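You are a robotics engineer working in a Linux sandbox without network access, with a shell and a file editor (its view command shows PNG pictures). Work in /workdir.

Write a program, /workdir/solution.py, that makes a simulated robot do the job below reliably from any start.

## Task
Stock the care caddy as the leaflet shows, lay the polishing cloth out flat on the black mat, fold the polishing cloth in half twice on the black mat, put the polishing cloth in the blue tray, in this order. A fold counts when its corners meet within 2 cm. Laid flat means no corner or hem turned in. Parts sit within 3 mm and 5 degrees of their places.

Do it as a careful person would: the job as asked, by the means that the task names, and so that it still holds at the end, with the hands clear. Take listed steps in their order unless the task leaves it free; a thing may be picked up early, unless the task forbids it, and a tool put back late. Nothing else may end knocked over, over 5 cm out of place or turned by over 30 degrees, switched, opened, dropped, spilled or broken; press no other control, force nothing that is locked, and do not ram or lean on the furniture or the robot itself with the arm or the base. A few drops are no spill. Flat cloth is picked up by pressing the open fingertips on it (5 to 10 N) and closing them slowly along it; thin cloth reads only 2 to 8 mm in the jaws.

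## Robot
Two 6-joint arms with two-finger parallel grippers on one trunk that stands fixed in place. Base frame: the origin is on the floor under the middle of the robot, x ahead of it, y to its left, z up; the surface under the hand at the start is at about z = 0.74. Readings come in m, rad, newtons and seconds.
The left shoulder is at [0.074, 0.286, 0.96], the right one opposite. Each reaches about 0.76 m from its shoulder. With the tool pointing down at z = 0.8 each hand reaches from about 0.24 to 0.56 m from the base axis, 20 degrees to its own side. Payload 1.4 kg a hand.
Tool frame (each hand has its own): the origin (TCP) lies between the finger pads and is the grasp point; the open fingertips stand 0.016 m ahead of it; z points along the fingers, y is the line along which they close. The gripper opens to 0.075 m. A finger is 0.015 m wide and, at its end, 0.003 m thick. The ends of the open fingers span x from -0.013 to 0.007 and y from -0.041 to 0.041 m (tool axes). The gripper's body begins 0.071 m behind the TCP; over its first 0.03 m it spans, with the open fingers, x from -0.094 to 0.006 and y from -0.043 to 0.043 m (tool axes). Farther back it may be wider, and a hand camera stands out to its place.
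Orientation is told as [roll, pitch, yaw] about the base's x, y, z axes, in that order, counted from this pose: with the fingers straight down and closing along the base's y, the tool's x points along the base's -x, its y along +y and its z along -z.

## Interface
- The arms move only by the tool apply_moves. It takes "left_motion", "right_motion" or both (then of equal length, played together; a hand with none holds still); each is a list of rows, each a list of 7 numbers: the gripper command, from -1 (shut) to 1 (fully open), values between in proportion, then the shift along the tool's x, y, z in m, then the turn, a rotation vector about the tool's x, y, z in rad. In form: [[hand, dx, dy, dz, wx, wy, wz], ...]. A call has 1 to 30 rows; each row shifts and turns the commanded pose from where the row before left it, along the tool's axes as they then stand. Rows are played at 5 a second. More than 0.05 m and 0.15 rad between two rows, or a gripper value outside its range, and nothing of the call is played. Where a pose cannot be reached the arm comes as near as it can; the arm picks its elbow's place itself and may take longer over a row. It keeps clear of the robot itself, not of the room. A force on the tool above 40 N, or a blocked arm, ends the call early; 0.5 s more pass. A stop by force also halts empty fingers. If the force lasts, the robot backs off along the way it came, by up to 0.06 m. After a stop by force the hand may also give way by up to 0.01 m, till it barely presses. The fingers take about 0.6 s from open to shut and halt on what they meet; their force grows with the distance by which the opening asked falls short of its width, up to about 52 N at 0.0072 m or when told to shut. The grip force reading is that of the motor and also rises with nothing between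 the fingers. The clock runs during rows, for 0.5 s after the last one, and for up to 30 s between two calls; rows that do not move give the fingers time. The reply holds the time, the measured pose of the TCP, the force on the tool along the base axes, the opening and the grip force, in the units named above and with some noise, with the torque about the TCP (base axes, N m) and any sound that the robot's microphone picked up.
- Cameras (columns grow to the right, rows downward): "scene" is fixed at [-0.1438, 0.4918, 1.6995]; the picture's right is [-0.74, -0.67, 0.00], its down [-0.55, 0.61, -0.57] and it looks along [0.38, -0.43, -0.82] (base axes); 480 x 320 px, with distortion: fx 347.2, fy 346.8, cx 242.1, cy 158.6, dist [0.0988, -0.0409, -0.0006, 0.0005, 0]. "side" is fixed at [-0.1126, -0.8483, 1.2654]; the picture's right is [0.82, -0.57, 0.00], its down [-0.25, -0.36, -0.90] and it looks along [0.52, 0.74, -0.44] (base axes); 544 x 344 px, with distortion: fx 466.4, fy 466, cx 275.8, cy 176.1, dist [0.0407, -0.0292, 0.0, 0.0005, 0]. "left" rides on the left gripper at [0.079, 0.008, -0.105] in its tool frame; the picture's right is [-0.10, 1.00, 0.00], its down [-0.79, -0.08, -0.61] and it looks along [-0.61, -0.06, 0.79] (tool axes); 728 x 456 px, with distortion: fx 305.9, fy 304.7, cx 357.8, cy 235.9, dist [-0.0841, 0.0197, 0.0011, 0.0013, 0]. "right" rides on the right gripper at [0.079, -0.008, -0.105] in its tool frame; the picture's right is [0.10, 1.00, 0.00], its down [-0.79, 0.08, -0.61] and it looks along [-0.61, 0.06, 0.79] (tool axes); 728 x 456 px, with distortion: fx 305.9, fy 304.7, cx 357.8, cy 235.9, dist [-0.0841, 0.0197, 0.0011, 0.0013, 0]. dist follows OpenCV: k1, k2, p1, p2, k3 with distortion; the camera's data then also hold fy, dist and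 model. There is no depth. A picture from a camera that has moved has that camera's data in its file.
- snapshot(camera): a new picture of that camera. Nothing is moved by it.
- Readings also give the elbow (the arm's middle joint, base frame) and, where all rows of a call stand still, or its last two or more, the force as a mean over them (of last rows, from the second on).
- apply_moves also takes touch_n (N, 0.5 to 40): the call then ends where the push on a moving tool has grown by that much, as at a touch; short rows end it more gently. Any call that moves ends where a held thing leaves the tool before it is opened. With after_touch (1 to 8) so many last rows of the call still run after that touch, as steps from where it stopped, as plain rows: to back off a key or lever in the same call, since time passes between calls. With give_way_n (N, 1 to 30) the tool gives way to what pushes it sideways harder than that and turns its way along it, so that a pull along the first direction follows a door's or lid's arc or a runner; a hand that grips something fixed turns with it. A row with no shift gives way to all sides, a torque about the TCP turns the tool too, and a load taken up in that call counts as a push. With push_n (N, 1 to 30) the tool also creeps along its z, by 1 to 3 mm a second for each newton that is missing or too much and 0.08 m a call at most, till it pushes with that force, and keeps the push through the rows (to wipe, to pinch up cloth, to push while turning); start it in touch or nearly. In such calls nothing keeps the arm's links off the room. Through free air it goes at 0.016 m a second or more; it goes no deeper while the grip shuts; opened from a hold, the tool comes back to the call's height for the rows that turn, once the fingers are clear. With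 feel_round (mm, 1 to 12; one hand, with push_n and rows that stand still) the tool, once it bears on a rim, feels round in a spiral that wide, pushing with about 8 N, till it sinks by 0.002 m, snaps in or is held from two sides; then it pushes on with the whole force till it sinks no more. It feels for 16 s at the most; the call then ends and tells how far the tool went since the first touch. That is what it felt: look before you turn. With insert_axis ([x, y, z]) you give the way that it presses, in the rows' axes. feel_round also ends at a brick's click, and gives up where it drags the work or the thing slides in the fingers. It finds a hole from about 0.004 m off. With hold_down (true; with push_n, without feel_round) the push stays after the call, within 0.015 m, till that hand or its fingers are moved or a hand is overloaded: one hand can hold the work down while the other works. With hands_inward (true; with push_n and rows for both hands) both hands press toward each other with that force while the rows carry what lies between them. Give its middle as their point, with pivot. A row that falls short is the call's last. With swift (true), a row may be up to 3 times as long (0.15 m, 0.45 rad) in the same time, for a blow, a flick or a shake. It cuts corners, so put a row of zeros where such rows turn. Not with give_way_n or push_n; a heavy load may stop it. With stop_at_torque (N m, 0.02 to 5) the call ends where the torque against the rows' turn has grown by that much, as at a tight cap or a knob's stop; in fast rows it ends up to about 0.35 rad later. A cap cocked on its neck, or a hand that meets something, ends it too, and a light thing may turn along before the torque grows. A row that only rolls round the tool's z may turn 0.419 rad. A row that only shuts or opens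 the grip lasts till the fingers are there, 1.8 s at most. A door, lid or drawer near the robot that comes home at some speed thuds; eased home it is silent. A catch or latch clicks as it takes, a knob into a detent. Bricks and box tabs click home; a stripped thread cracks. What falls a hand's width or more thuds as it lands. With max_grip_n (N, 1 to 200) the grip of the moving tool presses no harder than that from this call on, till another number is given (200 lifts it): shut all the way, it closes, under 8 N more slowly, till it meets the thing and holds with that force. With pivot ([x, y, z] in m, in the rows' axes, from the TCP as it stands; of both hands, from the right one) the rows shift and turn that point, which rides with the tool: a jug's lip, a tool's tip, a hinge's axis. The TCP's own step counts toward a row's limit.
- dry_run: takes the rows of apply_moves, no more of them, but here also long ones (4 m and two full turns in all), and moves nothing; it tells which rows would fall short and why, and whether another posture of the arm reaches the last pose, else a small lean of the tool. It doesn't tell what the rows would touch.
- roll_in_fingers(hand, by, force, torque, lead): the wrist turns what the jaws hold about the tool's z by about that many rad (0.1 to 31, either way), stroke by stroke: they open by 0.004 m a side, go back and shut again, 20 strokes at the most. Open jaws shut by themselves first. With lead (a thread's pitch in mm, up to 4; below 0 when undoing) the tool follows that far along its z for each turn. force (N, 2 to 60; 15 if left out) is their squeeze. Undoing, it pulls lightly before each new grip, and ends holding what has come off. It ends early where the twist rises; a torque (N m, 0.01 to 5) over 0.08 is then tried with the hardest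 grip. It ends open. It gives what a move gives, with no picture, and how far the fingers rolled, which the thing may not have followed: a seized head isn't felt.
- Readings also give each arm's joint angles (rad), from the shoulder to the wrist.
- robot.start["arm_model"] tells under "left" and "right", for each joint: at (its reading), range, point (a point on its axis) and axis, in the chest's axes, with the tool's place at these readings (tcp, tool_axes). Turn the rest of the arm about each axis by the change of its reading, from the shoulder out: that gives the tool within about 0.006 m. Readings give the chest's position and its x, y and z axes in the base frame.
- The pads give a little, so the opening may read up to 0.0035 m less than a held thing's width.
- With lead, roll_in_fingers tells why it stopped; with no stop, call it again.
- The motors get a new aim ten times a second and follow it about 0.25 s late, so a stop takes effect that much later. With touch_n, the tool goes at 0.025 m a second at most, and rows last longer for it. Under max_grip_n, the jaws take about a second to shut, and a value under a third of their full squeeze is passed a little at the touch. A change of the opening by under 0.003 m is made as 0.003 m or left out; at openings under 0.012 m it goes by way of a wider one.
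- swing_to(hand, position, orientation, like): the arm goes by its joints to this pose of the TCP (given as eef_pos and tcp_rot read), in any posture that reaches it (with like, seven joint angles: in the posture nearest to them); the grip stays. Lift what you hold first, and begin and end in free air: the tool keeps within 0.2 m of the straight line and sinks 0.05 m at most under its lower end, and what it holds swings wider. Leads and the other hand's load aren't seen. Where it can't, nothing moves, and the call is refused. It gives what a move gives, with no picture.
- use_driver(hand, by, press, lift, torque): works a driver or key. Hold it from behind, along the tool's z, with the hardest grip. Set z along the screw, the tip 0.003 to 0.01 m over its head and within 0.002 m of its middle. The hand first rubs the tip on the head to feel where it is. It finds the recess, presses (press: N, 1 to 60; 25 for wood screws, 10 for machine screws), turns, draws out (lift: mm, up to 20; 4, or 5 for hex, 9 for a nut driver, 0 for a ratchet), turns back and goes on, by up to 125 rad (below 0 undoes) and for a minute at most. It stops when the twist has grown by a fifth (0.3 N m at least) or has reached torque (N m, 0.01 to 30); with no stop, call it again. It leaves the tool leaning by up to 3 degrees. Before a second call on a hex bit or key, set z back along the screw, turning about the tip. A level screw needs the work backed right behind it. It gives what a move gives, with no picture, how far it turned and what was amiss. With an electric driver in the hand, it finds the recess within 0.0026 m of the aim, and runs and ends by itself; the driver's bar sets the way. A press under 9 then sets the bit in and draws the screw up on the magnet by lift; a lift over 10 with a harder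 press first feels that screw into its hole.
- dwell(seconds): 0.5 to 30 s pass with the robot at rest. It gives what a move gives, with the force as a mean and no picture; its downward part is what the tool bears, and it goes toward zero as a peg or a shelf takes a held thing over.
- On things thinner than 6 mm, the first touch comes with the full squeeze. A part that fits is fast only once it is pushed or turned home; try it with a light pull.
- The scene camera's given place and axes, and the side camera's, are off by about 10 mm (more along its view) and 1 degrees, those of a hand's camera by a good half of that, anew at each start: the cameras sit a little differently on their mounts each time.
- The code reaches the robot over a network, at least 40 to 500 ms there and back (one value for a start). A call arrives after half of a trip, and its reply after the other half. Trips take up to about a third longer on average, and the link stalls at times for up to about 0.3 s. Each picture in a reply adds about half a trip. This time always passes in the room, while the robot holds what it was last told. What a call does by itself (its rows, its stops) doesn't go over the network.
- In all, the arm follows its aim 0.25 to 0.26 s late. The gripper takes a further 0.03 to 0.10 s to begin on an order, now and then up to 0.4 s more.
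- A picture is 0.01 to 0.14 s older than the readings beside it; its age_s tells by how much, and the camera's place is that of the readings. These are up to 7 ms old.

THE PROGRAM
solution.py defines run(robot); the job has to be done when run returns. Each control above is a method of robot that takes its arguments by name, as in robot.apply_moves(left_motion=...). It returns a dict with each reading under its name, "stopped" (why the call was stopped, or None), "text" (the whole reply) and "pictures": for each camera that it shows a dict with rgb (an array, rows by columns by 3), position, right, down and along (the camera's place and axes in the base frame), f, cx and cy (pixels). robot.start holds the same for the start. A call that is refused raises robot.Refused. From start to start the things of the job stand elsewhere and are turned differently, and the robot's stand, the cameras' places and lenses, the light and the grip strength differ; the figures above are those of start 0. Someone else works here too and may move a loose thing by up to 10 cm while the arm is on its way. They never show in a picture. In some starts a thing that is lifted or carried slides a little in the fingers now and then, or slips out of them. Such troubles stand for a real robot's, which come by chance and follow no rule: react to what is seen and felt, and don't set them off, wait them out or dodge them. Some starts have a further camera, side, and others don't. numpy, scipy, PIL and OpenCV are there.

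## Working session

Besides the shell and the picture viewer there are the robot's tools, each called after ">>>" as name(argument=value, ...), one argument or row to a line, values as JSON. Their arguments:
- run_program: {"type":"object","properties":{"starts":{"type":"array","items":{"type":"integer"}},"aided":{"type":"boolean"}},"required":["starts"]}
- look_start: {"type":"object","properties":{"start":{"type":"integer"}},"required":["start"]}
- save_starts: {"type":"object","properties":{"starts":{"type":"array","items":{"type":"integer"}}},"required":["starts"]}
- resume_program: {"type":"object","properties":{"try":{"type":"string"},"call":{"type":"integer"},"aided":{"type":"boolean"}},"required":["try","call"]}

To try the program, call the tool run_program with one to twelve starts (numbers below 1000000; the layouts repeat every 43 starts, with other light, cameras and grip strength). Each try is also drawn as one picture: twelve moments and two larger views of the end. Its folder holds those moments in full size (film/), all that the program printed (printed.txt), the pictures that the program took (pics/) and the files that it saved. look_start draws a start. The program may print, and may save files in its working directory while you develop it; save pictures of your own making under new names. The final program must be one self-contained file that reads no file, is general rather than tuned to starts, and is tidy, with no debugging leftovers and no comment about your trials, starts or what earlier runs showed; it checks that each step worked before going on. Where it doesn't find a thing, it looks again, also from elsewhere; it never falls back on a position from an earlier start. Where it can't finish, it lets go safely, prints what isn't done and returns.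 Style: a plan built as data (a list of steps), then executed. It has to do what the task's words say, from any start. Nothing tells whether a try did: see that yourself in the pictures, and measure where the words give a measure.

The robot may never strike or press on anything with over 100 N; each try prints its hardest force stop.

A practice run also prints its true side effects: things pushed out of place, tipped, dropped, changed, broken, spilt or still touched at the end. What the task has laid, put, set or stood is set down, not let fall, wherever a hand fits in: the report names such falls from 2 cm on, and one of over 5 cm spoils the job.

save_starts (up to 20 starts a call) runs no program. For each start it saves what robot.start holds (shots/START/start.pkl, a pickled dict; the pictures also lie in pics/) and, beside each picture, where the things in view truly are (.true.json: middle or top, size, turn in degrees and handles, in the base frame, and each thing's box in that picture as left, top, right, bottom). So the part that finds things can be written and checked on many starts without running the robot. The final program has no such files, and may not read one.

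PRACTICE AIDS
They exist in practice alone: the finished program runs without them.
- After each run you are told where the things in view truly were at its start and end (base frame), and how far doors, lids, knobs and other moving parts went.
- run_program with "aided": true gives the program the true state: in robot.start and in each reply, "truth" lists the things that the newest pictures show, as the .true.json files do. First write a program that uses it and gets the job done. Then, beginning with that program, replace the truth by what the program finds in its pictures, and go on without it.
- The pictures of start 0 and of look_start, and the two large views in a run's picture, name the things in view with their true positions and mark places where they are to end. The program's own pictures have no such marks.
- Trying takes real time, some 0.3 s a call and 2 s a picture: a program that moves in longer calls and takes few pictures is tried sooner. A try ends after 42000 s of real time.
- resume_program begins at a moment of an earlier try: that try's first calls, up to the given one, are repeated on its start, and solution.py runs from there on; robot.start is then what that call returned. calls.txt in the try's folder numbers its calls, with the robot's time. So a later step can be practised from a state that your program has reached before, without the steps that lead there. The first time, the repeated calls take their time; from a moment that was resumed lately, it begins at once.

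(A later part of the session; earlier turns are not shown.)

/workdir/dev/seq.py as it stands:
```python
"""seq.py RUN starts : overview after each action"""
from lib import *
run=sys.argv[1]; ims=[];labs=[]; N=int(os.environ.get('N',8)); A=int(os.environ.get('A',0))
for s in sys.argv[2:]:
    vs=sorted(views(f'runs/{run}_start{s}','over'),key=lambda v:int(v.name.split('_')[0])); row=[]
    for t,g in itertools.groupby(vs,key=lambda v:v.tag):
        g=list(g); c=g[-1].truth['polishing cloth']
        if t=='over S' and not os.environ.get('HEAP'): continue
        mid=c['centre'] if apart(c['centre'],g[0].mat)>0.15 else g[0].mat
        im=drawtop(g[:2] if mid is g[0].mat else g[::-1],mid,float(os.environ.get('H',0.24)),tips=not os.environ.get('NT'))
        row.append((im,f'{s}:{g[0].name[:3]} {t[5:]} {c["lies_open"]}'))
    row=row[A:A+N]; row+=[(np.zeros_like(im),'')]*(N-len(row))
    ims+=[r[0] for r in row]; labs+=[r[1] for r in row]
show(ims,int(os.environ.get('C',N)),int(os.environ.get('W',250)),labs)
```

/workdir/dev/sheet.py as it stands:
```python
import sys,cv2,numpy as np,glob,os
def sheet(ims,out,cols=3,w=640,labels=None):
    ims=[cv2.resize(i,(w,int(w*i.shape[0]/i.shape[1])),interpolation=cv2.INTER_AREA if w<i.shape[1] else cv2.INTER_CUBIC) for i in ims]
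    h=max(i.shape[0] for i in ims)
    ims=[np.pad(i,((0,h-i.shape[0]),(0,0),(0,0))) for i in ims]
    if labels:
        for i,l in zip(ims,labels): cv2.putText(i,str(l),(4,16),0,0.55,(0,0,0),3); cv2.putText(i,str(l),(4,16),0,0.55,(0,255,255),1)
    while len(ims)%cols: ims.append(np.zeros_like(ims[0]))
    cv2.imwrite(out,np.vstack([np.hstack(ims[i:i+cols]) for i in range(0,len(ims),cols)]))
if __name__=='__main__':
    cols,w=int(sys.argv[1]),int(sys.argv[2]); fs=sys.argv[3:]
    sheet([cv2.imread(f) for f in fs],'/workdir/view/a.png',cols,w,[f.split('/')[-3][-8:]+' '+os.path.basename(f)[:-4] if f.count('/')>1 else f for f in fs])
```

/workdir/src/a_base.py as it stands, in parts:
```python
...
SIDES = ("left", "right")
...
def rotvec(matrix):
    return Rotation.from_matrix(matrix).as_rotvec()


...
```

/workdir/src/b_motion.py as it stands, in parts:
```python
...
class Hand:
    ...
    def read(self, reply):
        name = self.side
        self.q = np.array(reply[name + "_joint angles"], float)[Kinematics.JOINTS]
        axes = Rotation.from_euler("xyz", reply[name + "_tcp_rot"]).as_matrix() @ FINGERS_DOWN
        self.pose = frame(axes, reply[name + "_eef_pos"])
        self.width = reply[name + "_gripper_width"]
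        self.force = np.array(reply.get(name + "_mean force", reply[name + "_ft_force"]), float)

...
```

```bash
cd /workdir && cat dev/lib.py; cat src/e_calibration.py
```

```text
import sys,pickle,glob,json,os
_ns={}
for f in sorted(glob.glob('/workdir/src/*.py')): exec(compile(open(f).read(),f,'exec'),globals())
sys.path.insert(0,'/workdir/dev')
from sheet import sheet
np.set_printoptions(precision=4,suppress=True,linewidth=160)
def start(s): return pickle.load(open(f'/workdir/shots/{s}/start.pkl','rb'))
def truth(s):
    th={}
    for f in glob.glob(f'/workdir/shots/{s}/pics/*.true.json'):
        for t in json.load(open(f))['things']: th[t['name']]=t
    return th
STARTS=sorted(int(x) for x in os.listdir('/workdir/shots'))
def zoom(im,x0,y0,x1,y1,k=3,step=20,gain=1.0):
    c=cv2.resize(np.clip(im[y0:y1,x0:x1]*gain,0,255).astype(np.uint8),None,fx=k,fy=k,interpolation=cv2.INTER_CUBIC)
    for x in range(-(-x0//step)*step,x1,step):
        X=int((x-x0+.5)*k); cv2.line(c,(X,0),(X,8),(0,0,255)); cv2.putText(c,str(x),(X-12,20),0,0.38,(0,0,255))
        for y in range(-(-y0//step)*step,y1,step): cv2.circle(c,(X,int((y-y0+.5)*k)),1,(0,0,255),-1)
    for y in range(-(-y0//step)*step,y1,step):
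        Y=int((y-y0+.5)*k); cv2.putText(c,str(y),(0,Y+4),0,0.38,(0,0,255))
    return c
def load_view(f):
    d=pickle.load(open(f,'rb')); v=View.__new__(View); v.__dict__.update(d); v.images={}
    v.rgb=cv2.imdecode(d['png'],1); v.hidden=np.unpackbits(d['hid'])[:v.height*v.width].reshape(v.height,v.width)>0
    return v
def views(run,tag=None):
    vs=[load_view(f) for f in sorted(glob.glob(f'{run}/views/*.pkl'))]
    return [v for v in vs if tag is None or str(v.tag).startswith(tag)]
def marked(v):
    im=v.rgb[...,::-1].copy(); c=v.truth.get('polishing cloth')
    if c:
        for i,p in enumerate(v.project(np.array(c['own_corners']))):
            if np.isfinite(p).all() and abs(p).max()<3000: cv2.circle(im,tuple(np.round(p).astype(int)),7,[(0,0,255),(255,0,0),(255,0,255),(255,255,0)][i],2)
    return im
def ortho(vs,centre,half=0.27,z=MAT_Z+0.003,step=0.001):
    g=level_grid([*centre[:2],0],(half,half),step,z); acc=np.zeros(g.shape,np.float32); best=np.full(g.shape[:2],-9.0)
    for v in vs:
        px=v.project(g); ok=sample((~v.hidden).astype(np.float32),px)>.99
        d=g-v.pose[:3,3]; sc=np.where(ok,-np.linalg.norm(d[...,:2],axis=2),-9); up=sc>best
        acc[up]=sample(v.rgb,px)[up]; best=np.maximum(best,sc)
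    return acc[...,::-1].astype(np.uint8).copy(),g
def drawtop(vs,centre,half=0.27,z=MAT_Z+0.003,tips=True):
    im,g=ortho(vs,centre,half,z); P=lambda p:(int(round((p[1]-g[0,0,1])/.001)),int(round((p[0]-g[0,0,0])/.001)))
    f=Footprint(vs,centre,half,z)
    if tips:
        for t in f.tips(): cv2.line(im,P(t.point),P(t.point-0.015*t.inward),(0,0,255),2)
    for i,p in enumerate(vs[0].truth['polishing cloth']['own_corners']): cv2.circle(im,P(p),6,[(0,0,255),(255,0,0),(255,0,255),(255,255,0)][i],2)
    return im[::-1,::-1].copy()
def show(ims,cols=3,w=640,labels=None): sheet(ims,'/workdir/view/a.png',cols,w,labels)
class Still:
    Refused=RuntimeError
    def __init__(s,n): s.start=start(n)
def cell_at(n,mat=None):
    c=Cell(Still(n)); m=truth(n)['black mat']['top'] if mat is None else mat; c.mat=Mat([m[0],m[1],0]); return c
def virtual(c,side,pose,width,otherpose=None):
    v=View(c.rig.robot.start['pictures'][side]); v.pose=pose@c.arms[side].mount(); v.hidden=gripper_mask(v,c.arms[side].finger_mount,width)
    if otherpose is not None: v.hide_balls(*c.balls(SIDES[1-SIDES.index(side)],otherpose,width))
    return v


class ArmModel:
    """Where a hand and its camera truly are: joint offsets, sag and the camera's seat, learnt from pictures."""

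    SPREAD = np.array([0.02, 0.04, 0.05, 0.05, 0.04, 0.05, 0.0015, 0.0015, 0.002] + [0.0005] * 3 + [0.01] * 3)
    USUAL_SAG = np.array([0.001, 0.0015, 0.004])
    PLAY = np.array([0.0015] * 3 + [0.004] * 3)

    def __init__(self, hand, first_view):
        self.hand, self.arm = hand, hand.arm
        self.told_mount = inverse(self.arm.first) @ first_view.told
        self.finger_mount = find_mount([first_view], self.told_mount)
        self.errors = np.zeros(len(self.SPREAD))

    def loads(self, q):
        """Weight's torque on the shoulder, the elbow and the wrist."""
        tool, points, axes = self.arm.chain(q)
        masses = [(1.2, (points[1] + points[2]) / 2), (1.0, (points[2] + points[3]) / 2),
                  (0.4, points[4]), (0.9, (points[5] + tool[:3, 3]) / 2)]
        return np.array([sum(axes[j] @ np.cross(at - points[j], [0, 0, -9.81 * mass]) for mass, at in masses[j - 1:])
                         for j in (1, 2, 3)])

    def bend(self, loads, errors):
        return errors[:6] + np.r_[0, (self.USUAL_SAG + errors[6:9]) * loads, 0, 0]

    def mount(self, errors=None):
        tips = frame(np.eye(3), FINGER_TIP[0])
        return tips @ nudge((self.errors if errors is None else errors)[9:]) @ inverse(tips) @ self.finger_mount

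    def true_pose(self, read, q):
        return self.arm.forward(q + self.bend(self.loads(q), self.errors)) @ inverse(self.arm.forward(q)) @ read

    def now(self):
        return self.true_pose(self.hand.pose, self.hand.q)

    def reading_for(self, pose):
        """The pose to command so that the hand truly stands at this one."""
        q = self.arm.solve(pose, self.arm.range[2, 0])
        return self.arm.nearest(self.arm.forward(q - self.bend(self.loads(q), self.errors)))

    def allows(self, q):
        return self.arm.allows(q - self.errors[:6], 0.06)

    def settle(self, view):
        """Gives a picture of this hand's camera its best known pose."""
        view.tool = self.true_pose(view.read, view.q)
        view.mount = self.mount()
        view.pose = view.tool @ view.mount

    def adopt(self, view):
        view.side, view.q, view.opening = self.hand.side, self.hand.q.copy(), self.hand.width
        view.read = view.told @ inverse(self.told_mount)
        view.hidden = gripper_mask(view, self.finger_mount, view.opening)
        self.settle(view)
        return view


class Calibration:
    """Both arms' errors and the landmarks' places, fitted to all sightings so far."""

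    def __init__(self, rig):
        start = rig.robot.start["pictures"]
        self.arms = {side: ArmModel(rig.hands[side], View(start[side])) for side in SIDES}
        self.sightings = []

    def note(self, view, landmark, six, information, place):
        """Keeps where the camera stood towards a landmark; the joints' play limits how much that counts."""
        model = self.arms[view.side]
        limited = information - information @ np.linalg.solve(np.diag(model.PLAY ** -2) + information, information)
        values, vectors = np.linalg.eigh(limited)
        self.sightings.append(dict(
            side=view.side, landmark=landmark, q=view.q, loads=model.loads(view.q),
            rest=inverse(model.arm.forward(view.q)) @ view.read, mount=view.mount,
            camera=inverse(level_frame(place)) @ view.tool @ nudge(six) @ view.mount,
            weight=(vectors * np.sqrt(np.maximum(values, 0))).T))

    def refit(self):
        landmarks = list({id(s["landmark"]): s["landmark"] for s in self.sightings}.values())
        size = len(ArmModel.SPREAD)
        first = {side: i * size for i, side in enumerate(SIDES)}
        places = np.array([landmark.place for landmark in landmarks])
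        known = {}

        def misses(x):
            rows = []
            for i, s in enumerate(self.sightings):
                model, errors = self.arms[s["side"]], x[first[s["side"]]:][:size]
                n = landmarks.index(s["landmark"])
                place = places[n] + x[2 * size + 3 * n:][:3]
                key = (i, errors.tobytes(), place.tobytes())
                if key not in known:
                    camera = model.arm.forward(s["q"] + model.bend(s["loads"], errors)) @ s["rest"] @ model.mount(errors)
                    miss = s["mount"] @ inverse(level_frame(place) @ s["camera"]) @ camera @ inverse(s["mount"])
                    known[key] = s["weight"] @ np.r_[miss[:3, 3], cv2.Rodrigues(miss[:3, :3])[0].ravel()]
                rows.append(known[key])
            return np.concatenate(rows) / 2

        guess = np.r_[self.arms["left"].errors, self.arms["right"].errors, np.zeros(places.size)]
        spread = np.r_[ArmModel.SPREAD, ArmModel.SPREAD, np.full(places.size, 0.1)]
        x = fit(lambda x: 4 * misses(x), guess, spread * 1.0, scale=2.0, rounds=3)
        for side in SIDES:
            self.arms[side].errors = x[first[side]:][:size]
        for landmark, place in zip(landmarks, places + x[2 * size:].reshape(-1, 3)):
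            landmark.place = place
        return misses(x) * 2
```

```bash
cd /workdir && awk '$1>=563 && $1<=570' runs/064_start8/calls.log | cut -c1-220; echo; awk '$1>=622 && $1<=627' runs/064_start8/calls.log | cut -c1-220; sed -n '776,822p' runs/064_start8/calls.txt | tr '\n' ';'; echo; grep -rh "dry_run" runs/05*/log.txt | cut -c1-400 | sed 's/^\[[^]]*\]//' | sort | uniq -c | sort -rn | head -8
```

```text
566 806.8 go l tips [548,40,80] aim [-152,99,244] F [-1.9,1.4,-0.3] w 45.1 | r tips [311,63,83] aim [88,-347,238] F [0.8,-0.2,0.5] w 44.6 |
567 807.8 go l tips [548,40,80] aim [-4,6,-18] F [-1.2,0.4,0.1] w 45.1 | r tips [311,63,83] aim [-5,-6,-24] F [0.3,-0.1,0.3] w 44.6 |
568 808.8 go l tips [548,40,80] aim [-4,6,-18] F [-1.5,0.4,0.2] w 45.1 | r tips [311,63,83] aim [-5,-6,-24] F [0.1,0.1,0.7] w 44.6 |
569 813.1 go l tips [392,141,318] aim [150,-94,-257] F [1.1,-0.6,0.3] w 75.0 | r tips [395,-291,317] aim [-94,343,-258] F [0.6,-0.1,0.1] w 74.7 |

624 881.4 go l tips [355,21,71] aim [38,117,246] F [-0.7,0.2,0.7] w 45.1 | r tips [405,-219,64] aim [-10,-65,259] F [0.4,0.5,1.1] w 44.9 |
625 882.4 go l tips [355,21,71] aim [-15,15,-13] F [-0.0,0.2,0.4] w 45.1 | r tips [405,-219,64] aim [-9,-10,-5] F [0.3,0.1,0.6] w 44.9 |
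626 883.4 go l tips [355,21,71] aim [-15,15,-13] F [-0.1,0.1,0.3] w 45.1 | r tips [405,-219,64] aim [-9,-10,-5] F [-0.2,-0.0,0.5] w 44.9 |
627 888.2 go l tips [395,137,319] aim [-53,-104,-261] F [0.9,-0.5,-0.4] w 75.0 | r tips [393,-286,312] aim [0,54,-252] F [1.0,0.1,-0.5] w 74.7 |
776 1068.9 s snapshot;777 1070.0 s dry_run;778 1070.1 s dry_run;779 1070.2 s dry_run;780 1070.3 s dry_run;781 1070.4 s dry_run;782 1070.5 s dry_run;783 1071.6 s apply_moves;784 1071.7 s snapshot;785 1071.8 s snapshot;786 1072.8 s dry_run;787 1072.9 s dry_run;788 1073.1 s dry_run;789 1073.2 s dry_run;790 1073.3 s dry_run;791 1073.5 s dry_run;792 1074.5 s apply_moves;793 1074.6 s snapshot;794 1074.8 s snapshot;795 1075.8 s dry_run;796 1076.0 s dry_run;797 1076.1 s dry_run;798 1076.2 s dry_run;799 1076.3 s dry_run;800 1076.4 s dry_run;801 1077.5 s apply_moves;802 1077.5 s snapshot;803 1077.8 s snapshot;804 1079.1 s dry_run;805 1079.2 s dry_run;806 1079.3 s dry_run;807 1079.4 s dry_run;808 1079.5 s dry_run;809 1079.6 s dry_run;810 1080.7 s apply_moves;811 1080.8 s snapshot;812 1081.0 s snapshot;813 1082.2 s dry_run;814 1082.3 s dry_run;815 1082.4 s dry_run;816 1082.5 s dry_run;817 1082.6 s dry_run;818 1085.6 s apply_moves;819 1085.7 s snapshot;820 1085.9 s snapshot;821 1087.8 s apply_moves;822 1088.6 s apply_moves;
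    142     note dry_run {} {'every row is in reach': ''}
      2     note dry_run {} {'right hand would fall short': "row 2, 3 (row 2: the arm would meet the robot's body; short by 0.014 m and 0.14 rad; no clear posture reaches the last pose from here; it does with the tool turned by [0.524, -0.017, 0.0] rad about the base axes)"}
      2     note dry_run {} {'right hand would fall short': "row 2, 3 (row 2: the arm would meet the robot's body; short by 0.013 m and 0.122 rad; no clear posture reaches the last pose from here; it does with the tool turned by [0.524, -0.017, 0.0] rad about the base axes)"}
      1     note dry_run {} {'right hand would fall short': "row 2, 3 (row 2: the arm would meet the robot's body; short by 0.015 m and 0.14 rad; no clear posture reaches the last pose from here; it does with the tool turned by [0.367, -0.384, -0.052] rad about the base axes)"}
```

```bash
cd /workdir && ./py dev/seq.py 064 8 >/dev/null; N=18 C=6 W=280 NT=1 ./py dev/seq.py 064 8
```

```text
(no output)
```

View /workdir/view/a.png

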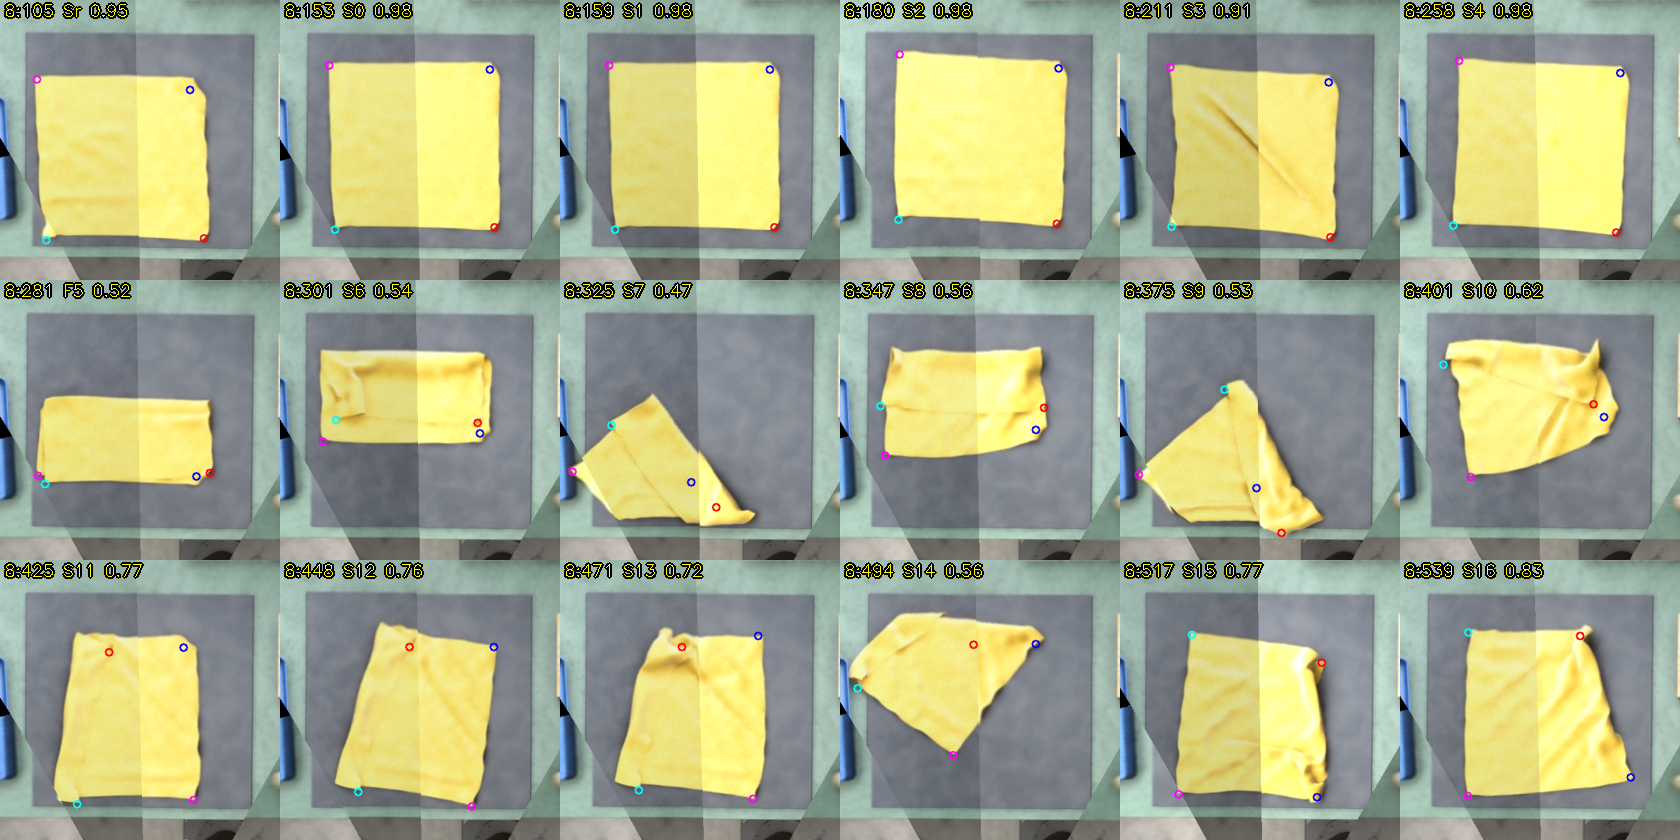

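```bash
cd /workdir && cat > dev/t_drift.py <<'EOF'
from lib import *
for run in sys.argv[1:]:
    log=open(f'runs/{run}/log.txt').read().splitlines()
    ev=[(int(l[1:].split()[0]),re.sub(r'\s+',' ',l.split(']',1)[1])[:46]) for l in log if ' act ' in l or 'note' in l or 'MISHAP' in l]
    cks=sorted(int(os.path.basename(f)[:-4]) for f in glob.glob(f'runs/{run}/ck/[0-9]*.pkl')); last=0
    for n in cks:
        d=pickle.load(open(f'runs/{run}/ck/{n}.pkl','rb')); out=[]
        for s in SIDES:
            h=d['hands'][s]; out.append(f"{np.round((h['pose']-h['goal'])[:3,3]*1000).astype(int)} {np.round(rotvec(h['pose'][:3,:3]@h['goal'][:3,:3].T)*1000).astype(int)}".ljust(34))
        print(n,*out,[e[1].replace('note apply_moves {} ','') for e in ev if last<=e[0]<n]); last=n
EOF
./py dev/t_drift.py 064_start8 065_start0 | cut -c1-190
```

```text
106 [1 5 3] [ 3 -3 -7]                 [ 1 -4  1] [-1  1  2]              []
154 [-2  0 -1] [ 4  8 -3]              [ 1  3 -5] [-1  5  3]              [' act turn_out (np.int64(1),)']
160 [0 1 0] [4 5 1]                    [ 0  1 -4] [ 0 -1 -1]              [' act turn_out (np.int64(0),)']
181 [ 3 -1 -7] [-1  3  0]              [ 1  0 -5] [ 6  2 -2]              [" act scrape ('right',)"]
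212 [ 2 -2  0] [ -6 -10   0]           [ 0  0 -3] [ 0  2 -3]              [' act tauten ()']
259 [-1  2  1] [2 2 1]                 [ 2  0 -3] [-2  7 -1]              [' act turn_out (np.int64(1),)']
282 [ 3  0 -4] [4 5 5]                 [ 1 -1 -2] [2 7 1]                 []
302 [ 1  3 -1] [ 7 -1 -4]              [-1 -2 -2] [4 4 2]                 [" act hang 0.28 ['-', '-', 0.24]"]
326 [ 4 10  2] [ 1 -3 -6]              [  2 -10   0] [-1  1 -1]           [" act hang 0.17 ['-', '2', 0.3]"]
348 [ 0  3 -3] [ 9  1 -3]              [ 1  0 -1] [1 4 5]                 [" act hang 0.55 ['-', '-', 0.24]"]
376 [3 8 3] [4 5 3]                    [ 2 -7  2] [ 0 -1  0]              [" act hang 0.22 ['-', '2', 0.3]"]
402 [ 1  2 -2] [ 0  2 -2]              [ 2 -1 -2] [-1  6 -2]              [" act hang 0.57 ['-', '3', 0.24]"]
426 [1 5 2] [ 0 -4 10]                 [  4 -10   1] [ 7 -9 11]           [" act hang 0.32 ['-', '2', 0.24]", " {'right hand out of reach"]
449 [-2  0  3] [10  0  4]              [-2 -2 -6] [14 -9  6]              [" act scrape ('right',)"]
472 [-5 -4 -3] [10  0  7]              [ 1 -4  1] [ 4 -9  8]              [" act hang 0.46 ['1', '-', 0.24]", ' MISHAP the cloth is not where it was seen ']
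495 [ 1  2 -1] [16  0  9]              [3 0 1] [ 8 -7 13]                 [" act hang 0.26 ['1', '-', 0.3]"]
518 [0 6 2] [-18 -32   4]              [  0 -10   0] [ 33 -29   6]        [" act hang 0.52 ['1', '2', 0.24]", " {'stopped': 'stopped in r"]
540 [-5  9 -3] [-18 -29  12]           [-2 -6 -2] [ 33 -21   6]           [" act hang 0.61 ['-', '3', 0.24]"]
563 [-2  6  5] [-50 -45  12]           [  0 -11  -1] [ 54 -30   8]        [" act hang 0.6 ['1', '2', 0.24]", " {'stopped': 'stopped in r"]
571 [-3  5  3] [-49 -37  14]           [ 0 -8  1] [ 45 -36   5]           [" act hang 0.58 ['3', '2', 0.24]", ' MISHAP a hand could not get to where it was s']
582 [-2  3  2] [-44 -34  12]           [-2 -4 -2] [ 51 -23   9]           [" act hang 0.4 ['-', '3', 0.24]", ' MISHAP a hand could not get to where it was s']
596 [-2  3  2] [-47 -37  11]           [-1 -3 -1] [ 55 -25  13]           [" act hang 0.09 ['-', '3', 0.24]", ' MISHAP a hand could not get to where it was s']
622 [-1  2  4] [-44 -33   9]           [ -5 -10   4] [ 59 -48   6]        [" act drape 0.02 ['1']"]
629 [0 1 3] [-48 -44  16]              [-2 -4 -4] [ 50 -31  10]           [" act hang 0.34 ['1', '3', 0.3]", ' MISHAP a hand could not get to where it was s']
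636 [ 0  6 13] [-52 -41  12]           [-2 -3 -3] [ 57 -27  11]           [" act drape 0.1 ['3']", ' MISHAP a hand could not get to where it was s']
661 [ 3 -4 -5] [61 26 29]              [ 2  2 -8] [-24  45   0]           [" act hang 0.29 ['1', '-', 0.24]"]
684 [3 5 1] [ 0 -4 14]                 [ 3 -9  4] [-7  7  4]              [" act hang 0.76 ['2', '3', 0.24]", " {'left hand out of reach,"]
713 [-2 -5 -4] [ 5  0 21]              [3 4 0] [-6  9 10]                 [' act tauten ()']
719 [-2 -1 -3] [ 7  8 19]              [ 2  3 -1] [-10  13   8]           [' act turn_out (np.int64(1),)']
746 [-1 -6 -3] [ 6  4 18]              [ 0  0 -1] [-6  6  2]              [' act turn_out (np.int64(2),)']
776 [ 1 -6 -5] [ 7  6 21]              [ 2  6 -3] [-10   4  10]           [' act tauten ()']
785 [ 0 -5 -4] [11 11 20]              [ 2  3 -1] [-10   6   7]           [' MISHAP the hands cannot get at the cloth ther']
794 [-1 -4 -4] [14 12 17]              [2 2 0] [-11   4   7]              [' MISHAP the hands cannot get at the cloth ther']
803 [-2 -2 -4] [20 19 16]              [2 2 0] [-11   2   6]              [' MISHAP the hands cannot get at the cloth ther']
812 [-2 -1 -2] [18 18 14]              [2 1 0] [-11   2   6]              [' MISHAP the hands cannot get at the cloth ther']
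835 [-1 -3 -3] [10  6 18]              [ 1  2 -2] [-9 11 10]              []
865 [ 1 -1  0] [ 4  2 22]              [ 3  0 -1] [-10  16   6]           []
885 [-3 -5  2] [ 9  0 14]              [3 0 1] [-2 12  7]                 []
886 [-4 -3  2] [14  5 14]              [3 0 0] [-2 12  7]                 []
121 [2 7 5] [ 0 -4 -2]                 [ 5 -8  5] [-9 -6 -6]              []
127 [ 0  3 -1] [ 0 -2 -2]              [ 1 -1  3] [ 1 -2 -2]              [' act turn_out (np.int64(3),)', ' MISHAP the hands cannot get at the cloth ther']
146 [ 2  0 -1] [-5 -3  4]              [  3  -4 -10] [-1  4 -1]           [" act scrape ('left',)"]
177 [-6  1 -4] [ 3  5 -2]              [2 0 0] [-6 -3 -4]                 [' act tauten ()']
204 [ 1  0 -6] [-1  6  0]              [ 3  1 -6] [-7  0  0]              [' act tauten ()']
224 [ 0  0 -3] [2 2 3]                 [ 1  1 -1] [-3  8  0]              [" act hang 0.78 ['2', '1', 0.24]"]
253 [ 1 -1 -1] [-1  0 -3]              [ 1  1 -1] [-4  4 -2]              [' act tauten ()']
259 [ 2  1 -3] [3 6 0]                 [ 1  4 -1] [-7  3 -2]              [' act turn_out (np.int64(2),)']
268 [ 0  1 -3] [ 6  9 -2]              [1 3 1] [-4 -4  1]                 [' MISHAP the hands cannot get at the cloth ther']
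274 [0 0 1] [-1  0  5]                 [-2 -1  0] [-3  1 -6]              [' act turn_out (np.int64(3),)']
283 [-1  0  1] [-2 -4  3]              [-1 -1  1] [-2 -1 -2]              [' MISHAP the hands cannot get at the cloth ther']
292 [-1  0  2] [-2 -4  3]              [-1 -1  1] [-3 -3  2]              [' MISHAP the hands cannot get at the cloth ther']
301 [-1  0  2] [-4 -5  3]              [-1 -1  1] [-3 -3  2]              [' MISHAP the hands cannot get at the cloth ther']
310 [-1  0  2] [-1 -5  4]              [-1 -1  1] [-3 -4  1]              [' MISHAP the hands cannot get at the cloth ther']
319 [0 0 2] [-4 -8  4]                 [-1 -1  2] [-4 -4  3]              [' MISHAP the hands cannot get at the cloth ther']
328 [0 0 1] [-3 -6  2]                 [-1 -1  2] [-4 -4  3]              [' MISHAP the hands cannot get at the cloth ther']
352 [ 1  2 -1] [-1  3  2]              [-2  2 -1] [-6  3  0]              []
```

```bash
cd /workdir && awk '($1>=501 && $1<=514) || ($1>=548 && $1<=559)' runs/064_start8/calls.log | cut -c1-170; grep -h "left the tool" runs/055*/log.txt | cut -c1-110 | head -30
```

```text
501 680.5 trim l tips [386,-31,9] aim [-1,7,-6] F [-0.2,0.5,0.4] w 45.1 | r tips [564,-154,8] aim [0,3,2] F [1.8,1.4,-1.2] w 44.6 |
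502 681.3 trim l tips [386,-31,9] aim [-1,-1,-1] F [-1.3,1.2,-0.5] w 45.1 | r tips [562,-152,7] aim [4,-4,3] F [2.3,0.9,0.4] w 44.6 |
503 682.1 trim l tips [386,-31,9] aim [-1,-1,-1] F [-0.8,0.4,1.2] w 45.1 | r tips [562,-154,8] aim [-1,3,1] F [0.6,0.3,0.2] w 44.6 |
504 683.3 go l tips [386,-32,7] aim [-2,0,1] F [1.8,0.2,7.0] w 44.9 | r tips [564,-154,6] aim [3,-1,10] F [1.1,0.2,3.6] w 44.6 |
505 684.3 go l tips [386,-32,7] aim [-5,3,-13] F [1.2,0.0,6.1] w 44.9 | r tips [564,-154,6] aim [-4,-2,-13] F [0.2,-0.3,6.4] w 44.6 |
506 696.1 pinch l tips [390,-38,7] aim [-9,7,-14] F [0.6,0.1,4.9] w 6.0 | r tips [562,-150,6] aim [-2,-6,-22] F [-1.0,-0.2,5.7] w 6.0 |
507 712.8 pinch l tips [392,-40,7] aim [-10,10,-14] F [0.1,-0.1,0.5] w 2.3 | r tips [559,-149,7] aim [0,-7,-22] F [-0.1,0.1,0.9] w 2.8 |
508 713.8 go l tips [393,-40,51] aim [-12,9,-58] F [-0.3,-0.6,-1.4] w 2.3 | r tips [558,-152,56] aim [1,-3,-72] F [-0.1,0.0,-0.2] w 2.8 |
509 717.2 go l tips [546,46,334] aim [-151,-84,-286] F [-0.7,0.2,-0.2] w 2.3 | r tips [543,-157,342] aim [27,-1,-293] F [3.2,1.4,1.6] w 2.8 |
510 718.0 go l tips [546,50,337] aim [3,-3,-7] F [1.9,-3.1,1.9] w 2.3 | r tips [545,-160,339] aim [3,4,-6] F [0.9,0.9,1.2] w 2.8 |
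511 718.8 go l tips [545,53,335] aim [3,3,-3] F [1.4,-5.0,0.4] w 2.3 | r tips [547,-160,337] aim [1,-3,-5] F [2.4,2.6,1.9] w 2.8 |
513 724.4 go l tips [315,41,6] aim [226,30,324] F [0.4,-1.1,8.5] w 2.3 | r tips [313,-150,5] aim [231,-21,325] F [-0.5,0.6,8.8] w 2.8 |
514 726.0 let_go l tips [314,44,6] aim [-17,6,-11] F [0.0,0.1,3.9] w 44.9 | r tips [313,-155,5] aim [-17,0,-8] F [-0.7,1.1,2.5] w 45.1 |
548 770.0 trim l tips [310,29,8] aim [1,-3,1] F [1.0,-1.2,-1.2] w 45.1 | r tips [333,-203,12] aim [-3,-2,-5] F [1.2,1.0,-0.1] w 45.1 |
549 770.8 trim l tips [312,24,11] aim [-7,6,-1] F [-0.1,2.0,0.3] w 45.1 | r tips [334,-203,10] aim [4,2,7] F [-0.8,-0.5,0.4] w 45.1 |
550 772.0 go l tips [312,24,7] aim [-2,0,1] F [0.6,0.8,4.4] w 44.9 | r tips [332,-204,4] aim [-5,-2,1] F [-0.6,0.2,6.5] w 45.1 |
551 773.0 go l tips [312,24,6] aim [-6,4,-12] F [0.9,1.5,6.8] w 44.9 | r tips [332,-204,4] aim [-5,-2,-8] F [-0.3,0.4,6.4] w 45.1 |
552 776.0 pinch l tips [312,18,7] aim [-6,10,-19] F [-0.1,-0.2,8.0] w 5.3 | r tips [330,-198,5] aim [-3,-7,-10] F [-0.1,1.3,9.2] w 6.9 |
553 783.8 pinch l tips [313,16,7] aim [-7,12,-19] F [-0.1,-0.3,1.2] w 1.8 | r tips [330,-197,5] aim [-3,-7,-11] F [-0.2,0.6,3.0] w 2.1 |
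554 784.9 go l tips [313,16,57] aim [-7,12,-69] F [-0.9,0.6,0.1] w 1.8 | r tips [334,-196,49] aim [-8,-9,-54] F [0.3,0.5,0.2] w 2.1 |
555 788.5 go l tips [539,61,344] aim [-218,-43,-298] F [2.7,-1.4,1.0] w 1.8 | r tips [543,-166,340] aim [-201,-35,-294] F [1.8,1.1,0.2] w 2.1 |
556 789.5 go l tips [542,63,342] aim [5,-5,-8] F [1.3,-3.5,-0.1] w 1.8 | r tips [544,-167,337] aim [4,3,-5] F [2.3,2.4,1.7] w 2.1 |
558 795.1 go l tips [313,47,8] aim [226,25,325] F [0.4,0.5,0.1] w 1.8 | r tips [311,-157,5] aim [232,-15,325] F [0.8,0.2,2.6] w 1.8 |
559 796.7 let_go l tips [313,48,6] aim [-16,11,-11] F [-0.1,-1.1,3.8] w 45.3 | r tips [315,-165,6] aim [-19,1,-9] F [-0.5,-0.6,0.3] w 44.6 |
[122 t211.2 r1104]    note apply_moves {} {'stopped': 'stopped in row 5 (left hand): the held thing left the t
[68 t112.8 r452]    note apply_moves {} {'stopped': 'stopped in row 8 (left hand): the held thing left the too
[224 t308.5 r1359]    note apply_moves {} {'stopped': 'stopped in row 7 (left hand): the held thing left the t
```

```bash
cd /workdir && diff bak_src_055/l_folding.py src/l_folding.py | head -120; ls bak_src_055
```

```text
10,16c10,40
<     def corners_from(self, side, corners, middle):
<         """These corners as a close picture shows them, and the footprint in it."""
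<         cloth = self.close_up(side, middle, 0.24)
<         found = [cloth.outermost(corner, unit(corner - middle)) for corner in corners]
<         if any(corner is None for corner in found):
<             raise Hindered("the cloth is not where it was seen")
<         return np.array(found), cloth
---
>     def is_halved(self):
>         quad = self.quad
>         return self.on_mat() and quad.fill > 0.95 and 0.135 < quad.box.min() < 0.156 and 0.275 < quad.size[1] < 0.3
> 
>     def is_bundle(self):
>         """Whether the cloth has about the shape that two folds give it."""
>         return 0.015 < self.seen.area < 0.024 and self.quad.fill > 0.78 and self.quad.box.max() < 0.18
> 
>     def is_quartered(self):
>         return self.is_bundle() and self.on_mat() and self.quad.fill > 0.92 and self.quad.box.max() < 0.153
> 
>     def in_tray_axes(self, points):
>         return apply(inverse(level_frame(self.cell.tray.place)), points)[..., :2]
> 
>     def is_over_tray(self):
>         return self.is_bundle() and np.abs(self.in_tray_axes(self.seen.middle)).max() < 0.07
> 
>     def is_in_tray(self):
>         return self.is_bundle() and np.abs(self.in_tray_axes(self.seen.outline)).max() < Tray.half[0] + 0.003
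> 
>     def hem_middle(self, side, ends):
>         """The middle of the hem between these two corners, from a close picture."""
>         quad = self.quad
>         cloth = self.close_up(side, quad.middle, 0.24)
>         tips = [self.tip_in(cloth, quad.corners[i], -quad.inwards[i]) for i in ends]
>         meetings = [cloth.corner(tip, quad.inwards[i]) for tip, i in zip(tips, ends)]
>         corners = np.array([tip if meeting is None else meeting for tip, meeting in zip(tips, meetings)])
>         say('   hem', side, I(corners - quad.corners[ends]), I(np.array(tips) - corners), I(apart(*corners)))
>         across = np.cross(UP, unit(corners[1] - corners[0]))
>         beside = cloth.outline[np.linalg.norm(cloth.outline - corners.mean(axis=0), axis=1) < 0.03] - corners.mean(axis=0)
>         return corners.mean(axis=0) + (np.median(beside @ across) if len(beside) else 0.0) * across
20c44
<         cell, quad = self.cell, Quad(self.seen)
---
>         quad = self.quad
22c46,47
<         hems = {"left": quad.corners[2:], "right": quad.corners[:2]}
---
>         ends = {"left": [2, 3], "right": [0, 1]}
>         hems = {side: quad.corners[ends[side]].mean(axis=0) for side in SIDES}
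26c51
<             grasp = Grasp(at_height(hems[side].mean(axis=0) - 0.012 * hand.sign * left, MAT_Z), -ahead)
---
>             grasp = Grasp(at_height(hems[side] - 0.014 * hand.sign * left, MAT_Z), -ahead)
33d57
<         say('  team', [(round(t.cost, 2), round(math.degrees(heading(t.poses[0][:3, 1]))) - 90) for t in team])
36,38c60,61
<             corners, _ = self.corners_from(track.side, hems[track.side], quad.middle)
<             off = ahead * ((corners.mean(axis=0) - track.grasp.point) @ ahead)
<             track.poses[:4] = [shifted(pose, off) for pose in track.poses[:4]]
---
>             off = (self.hem_middle(track.side, ends[track.side]) - hems[track.side]) * [1, 1, 0]
>             track.poses = [shifted(pose, off) for pose in track.poses]
41c64
<         cell.move({track.side: track.poses[1:] for track in team}, speed=0.13, persist=True)
---
>         self.carry({track.side: track.poses[1:] for track in team})
44c67
<     def across_strip(self, side, quad, depth):
---
>     def across_strip(self, side, depth):
46c69,71
<         corners, cloth = self.corners_from(side, quad.corners[[0, 3]], quad.middle)
---
>         cloth = self.close_up(side, self.quad.middle, 0.24)
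>         corners = np.array([self.tip_in(cloth, self.quad.middle, -self.quad.inwards[i], 0.2) for i in (0, 3)])
>         say('   strip', I(corners - self.quad.corners[[0, 3]]), I(apart(*corners)))
63c88
<         cell, quad = self.cell, Quad(self.seen)
---
>         cell, quad = self.cell, self.quad
69c94
<         point, ahead = self.across_strip(side, quad, depth)
---
>         point, ahead = self.across_strip(side, depth)
80,81c105
<         quad.corners += 0.03 * np.outer([1, 0, 0, -1], np.cross(UP, ahead))
<         track = self.second_fold([side], *self.across_strip(side, quad, 0.07), 0.05)
---
>         track = self.second_fold([side], *self.across_strip(side, 0.07), 0.05)
86c110
<         cell.move({side: track.poses[1:]}, speed=0.13, persist=True)
---
>         self.carry({side: track.poses[1:]})
89,90c113,115
<     def square_up(self, corner, inward, width=0.07):
<         """Closes the fingers part way on a stack of corners from both sides, which pushes the layers into line."""
---
>     def square_up(self, width=0.07):
>         """Closes the fingers part way on the stack of corners from both sides, which pushes the layers into line."""
>         corner, inward = self.quad.corners[0], self.quad.inwards[0]
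97c122
<         (tip,), _ = self.corners_from(track.side, [corner], corner + 0.05 * inward)
---
>         tip = self.tip_in(self.close_up(track.side, corner), corner, -inward)
107a133,144
>     def find_in_tray(self):
>         view = self.find_tray()
>         self.seen = self.look_round(at_height(self.cell.tray.place, MAT_Z), [view])
>         if self.seen.area < 0.006 or not self.seen.free.all():
>             return self.find()
>         self.quad = Quad(self.seen)
> 
>     def centre_in_tray(self):
>         middle = at_height(self.cell.tray.place, MAT_Z)
>         off = (self.seen.middle - middle) * [1, 1, 0]
>         self.drag(["left"], self.seen.middle - 0.035 * unit(off), -off)
> 
110c147
<         cell, side, quad = self.cell, "left", Quad(self.seen)
---
a_base.py
b_motion.py
c_view.py
d_landmarks.py
e_calibration.py
e_room.py
f_cell.py
g_cloth_sight.py
h_cloth_hands.py
i_part_sight.py
j_stocking.py
k_spreading.py
l_folding.py
```

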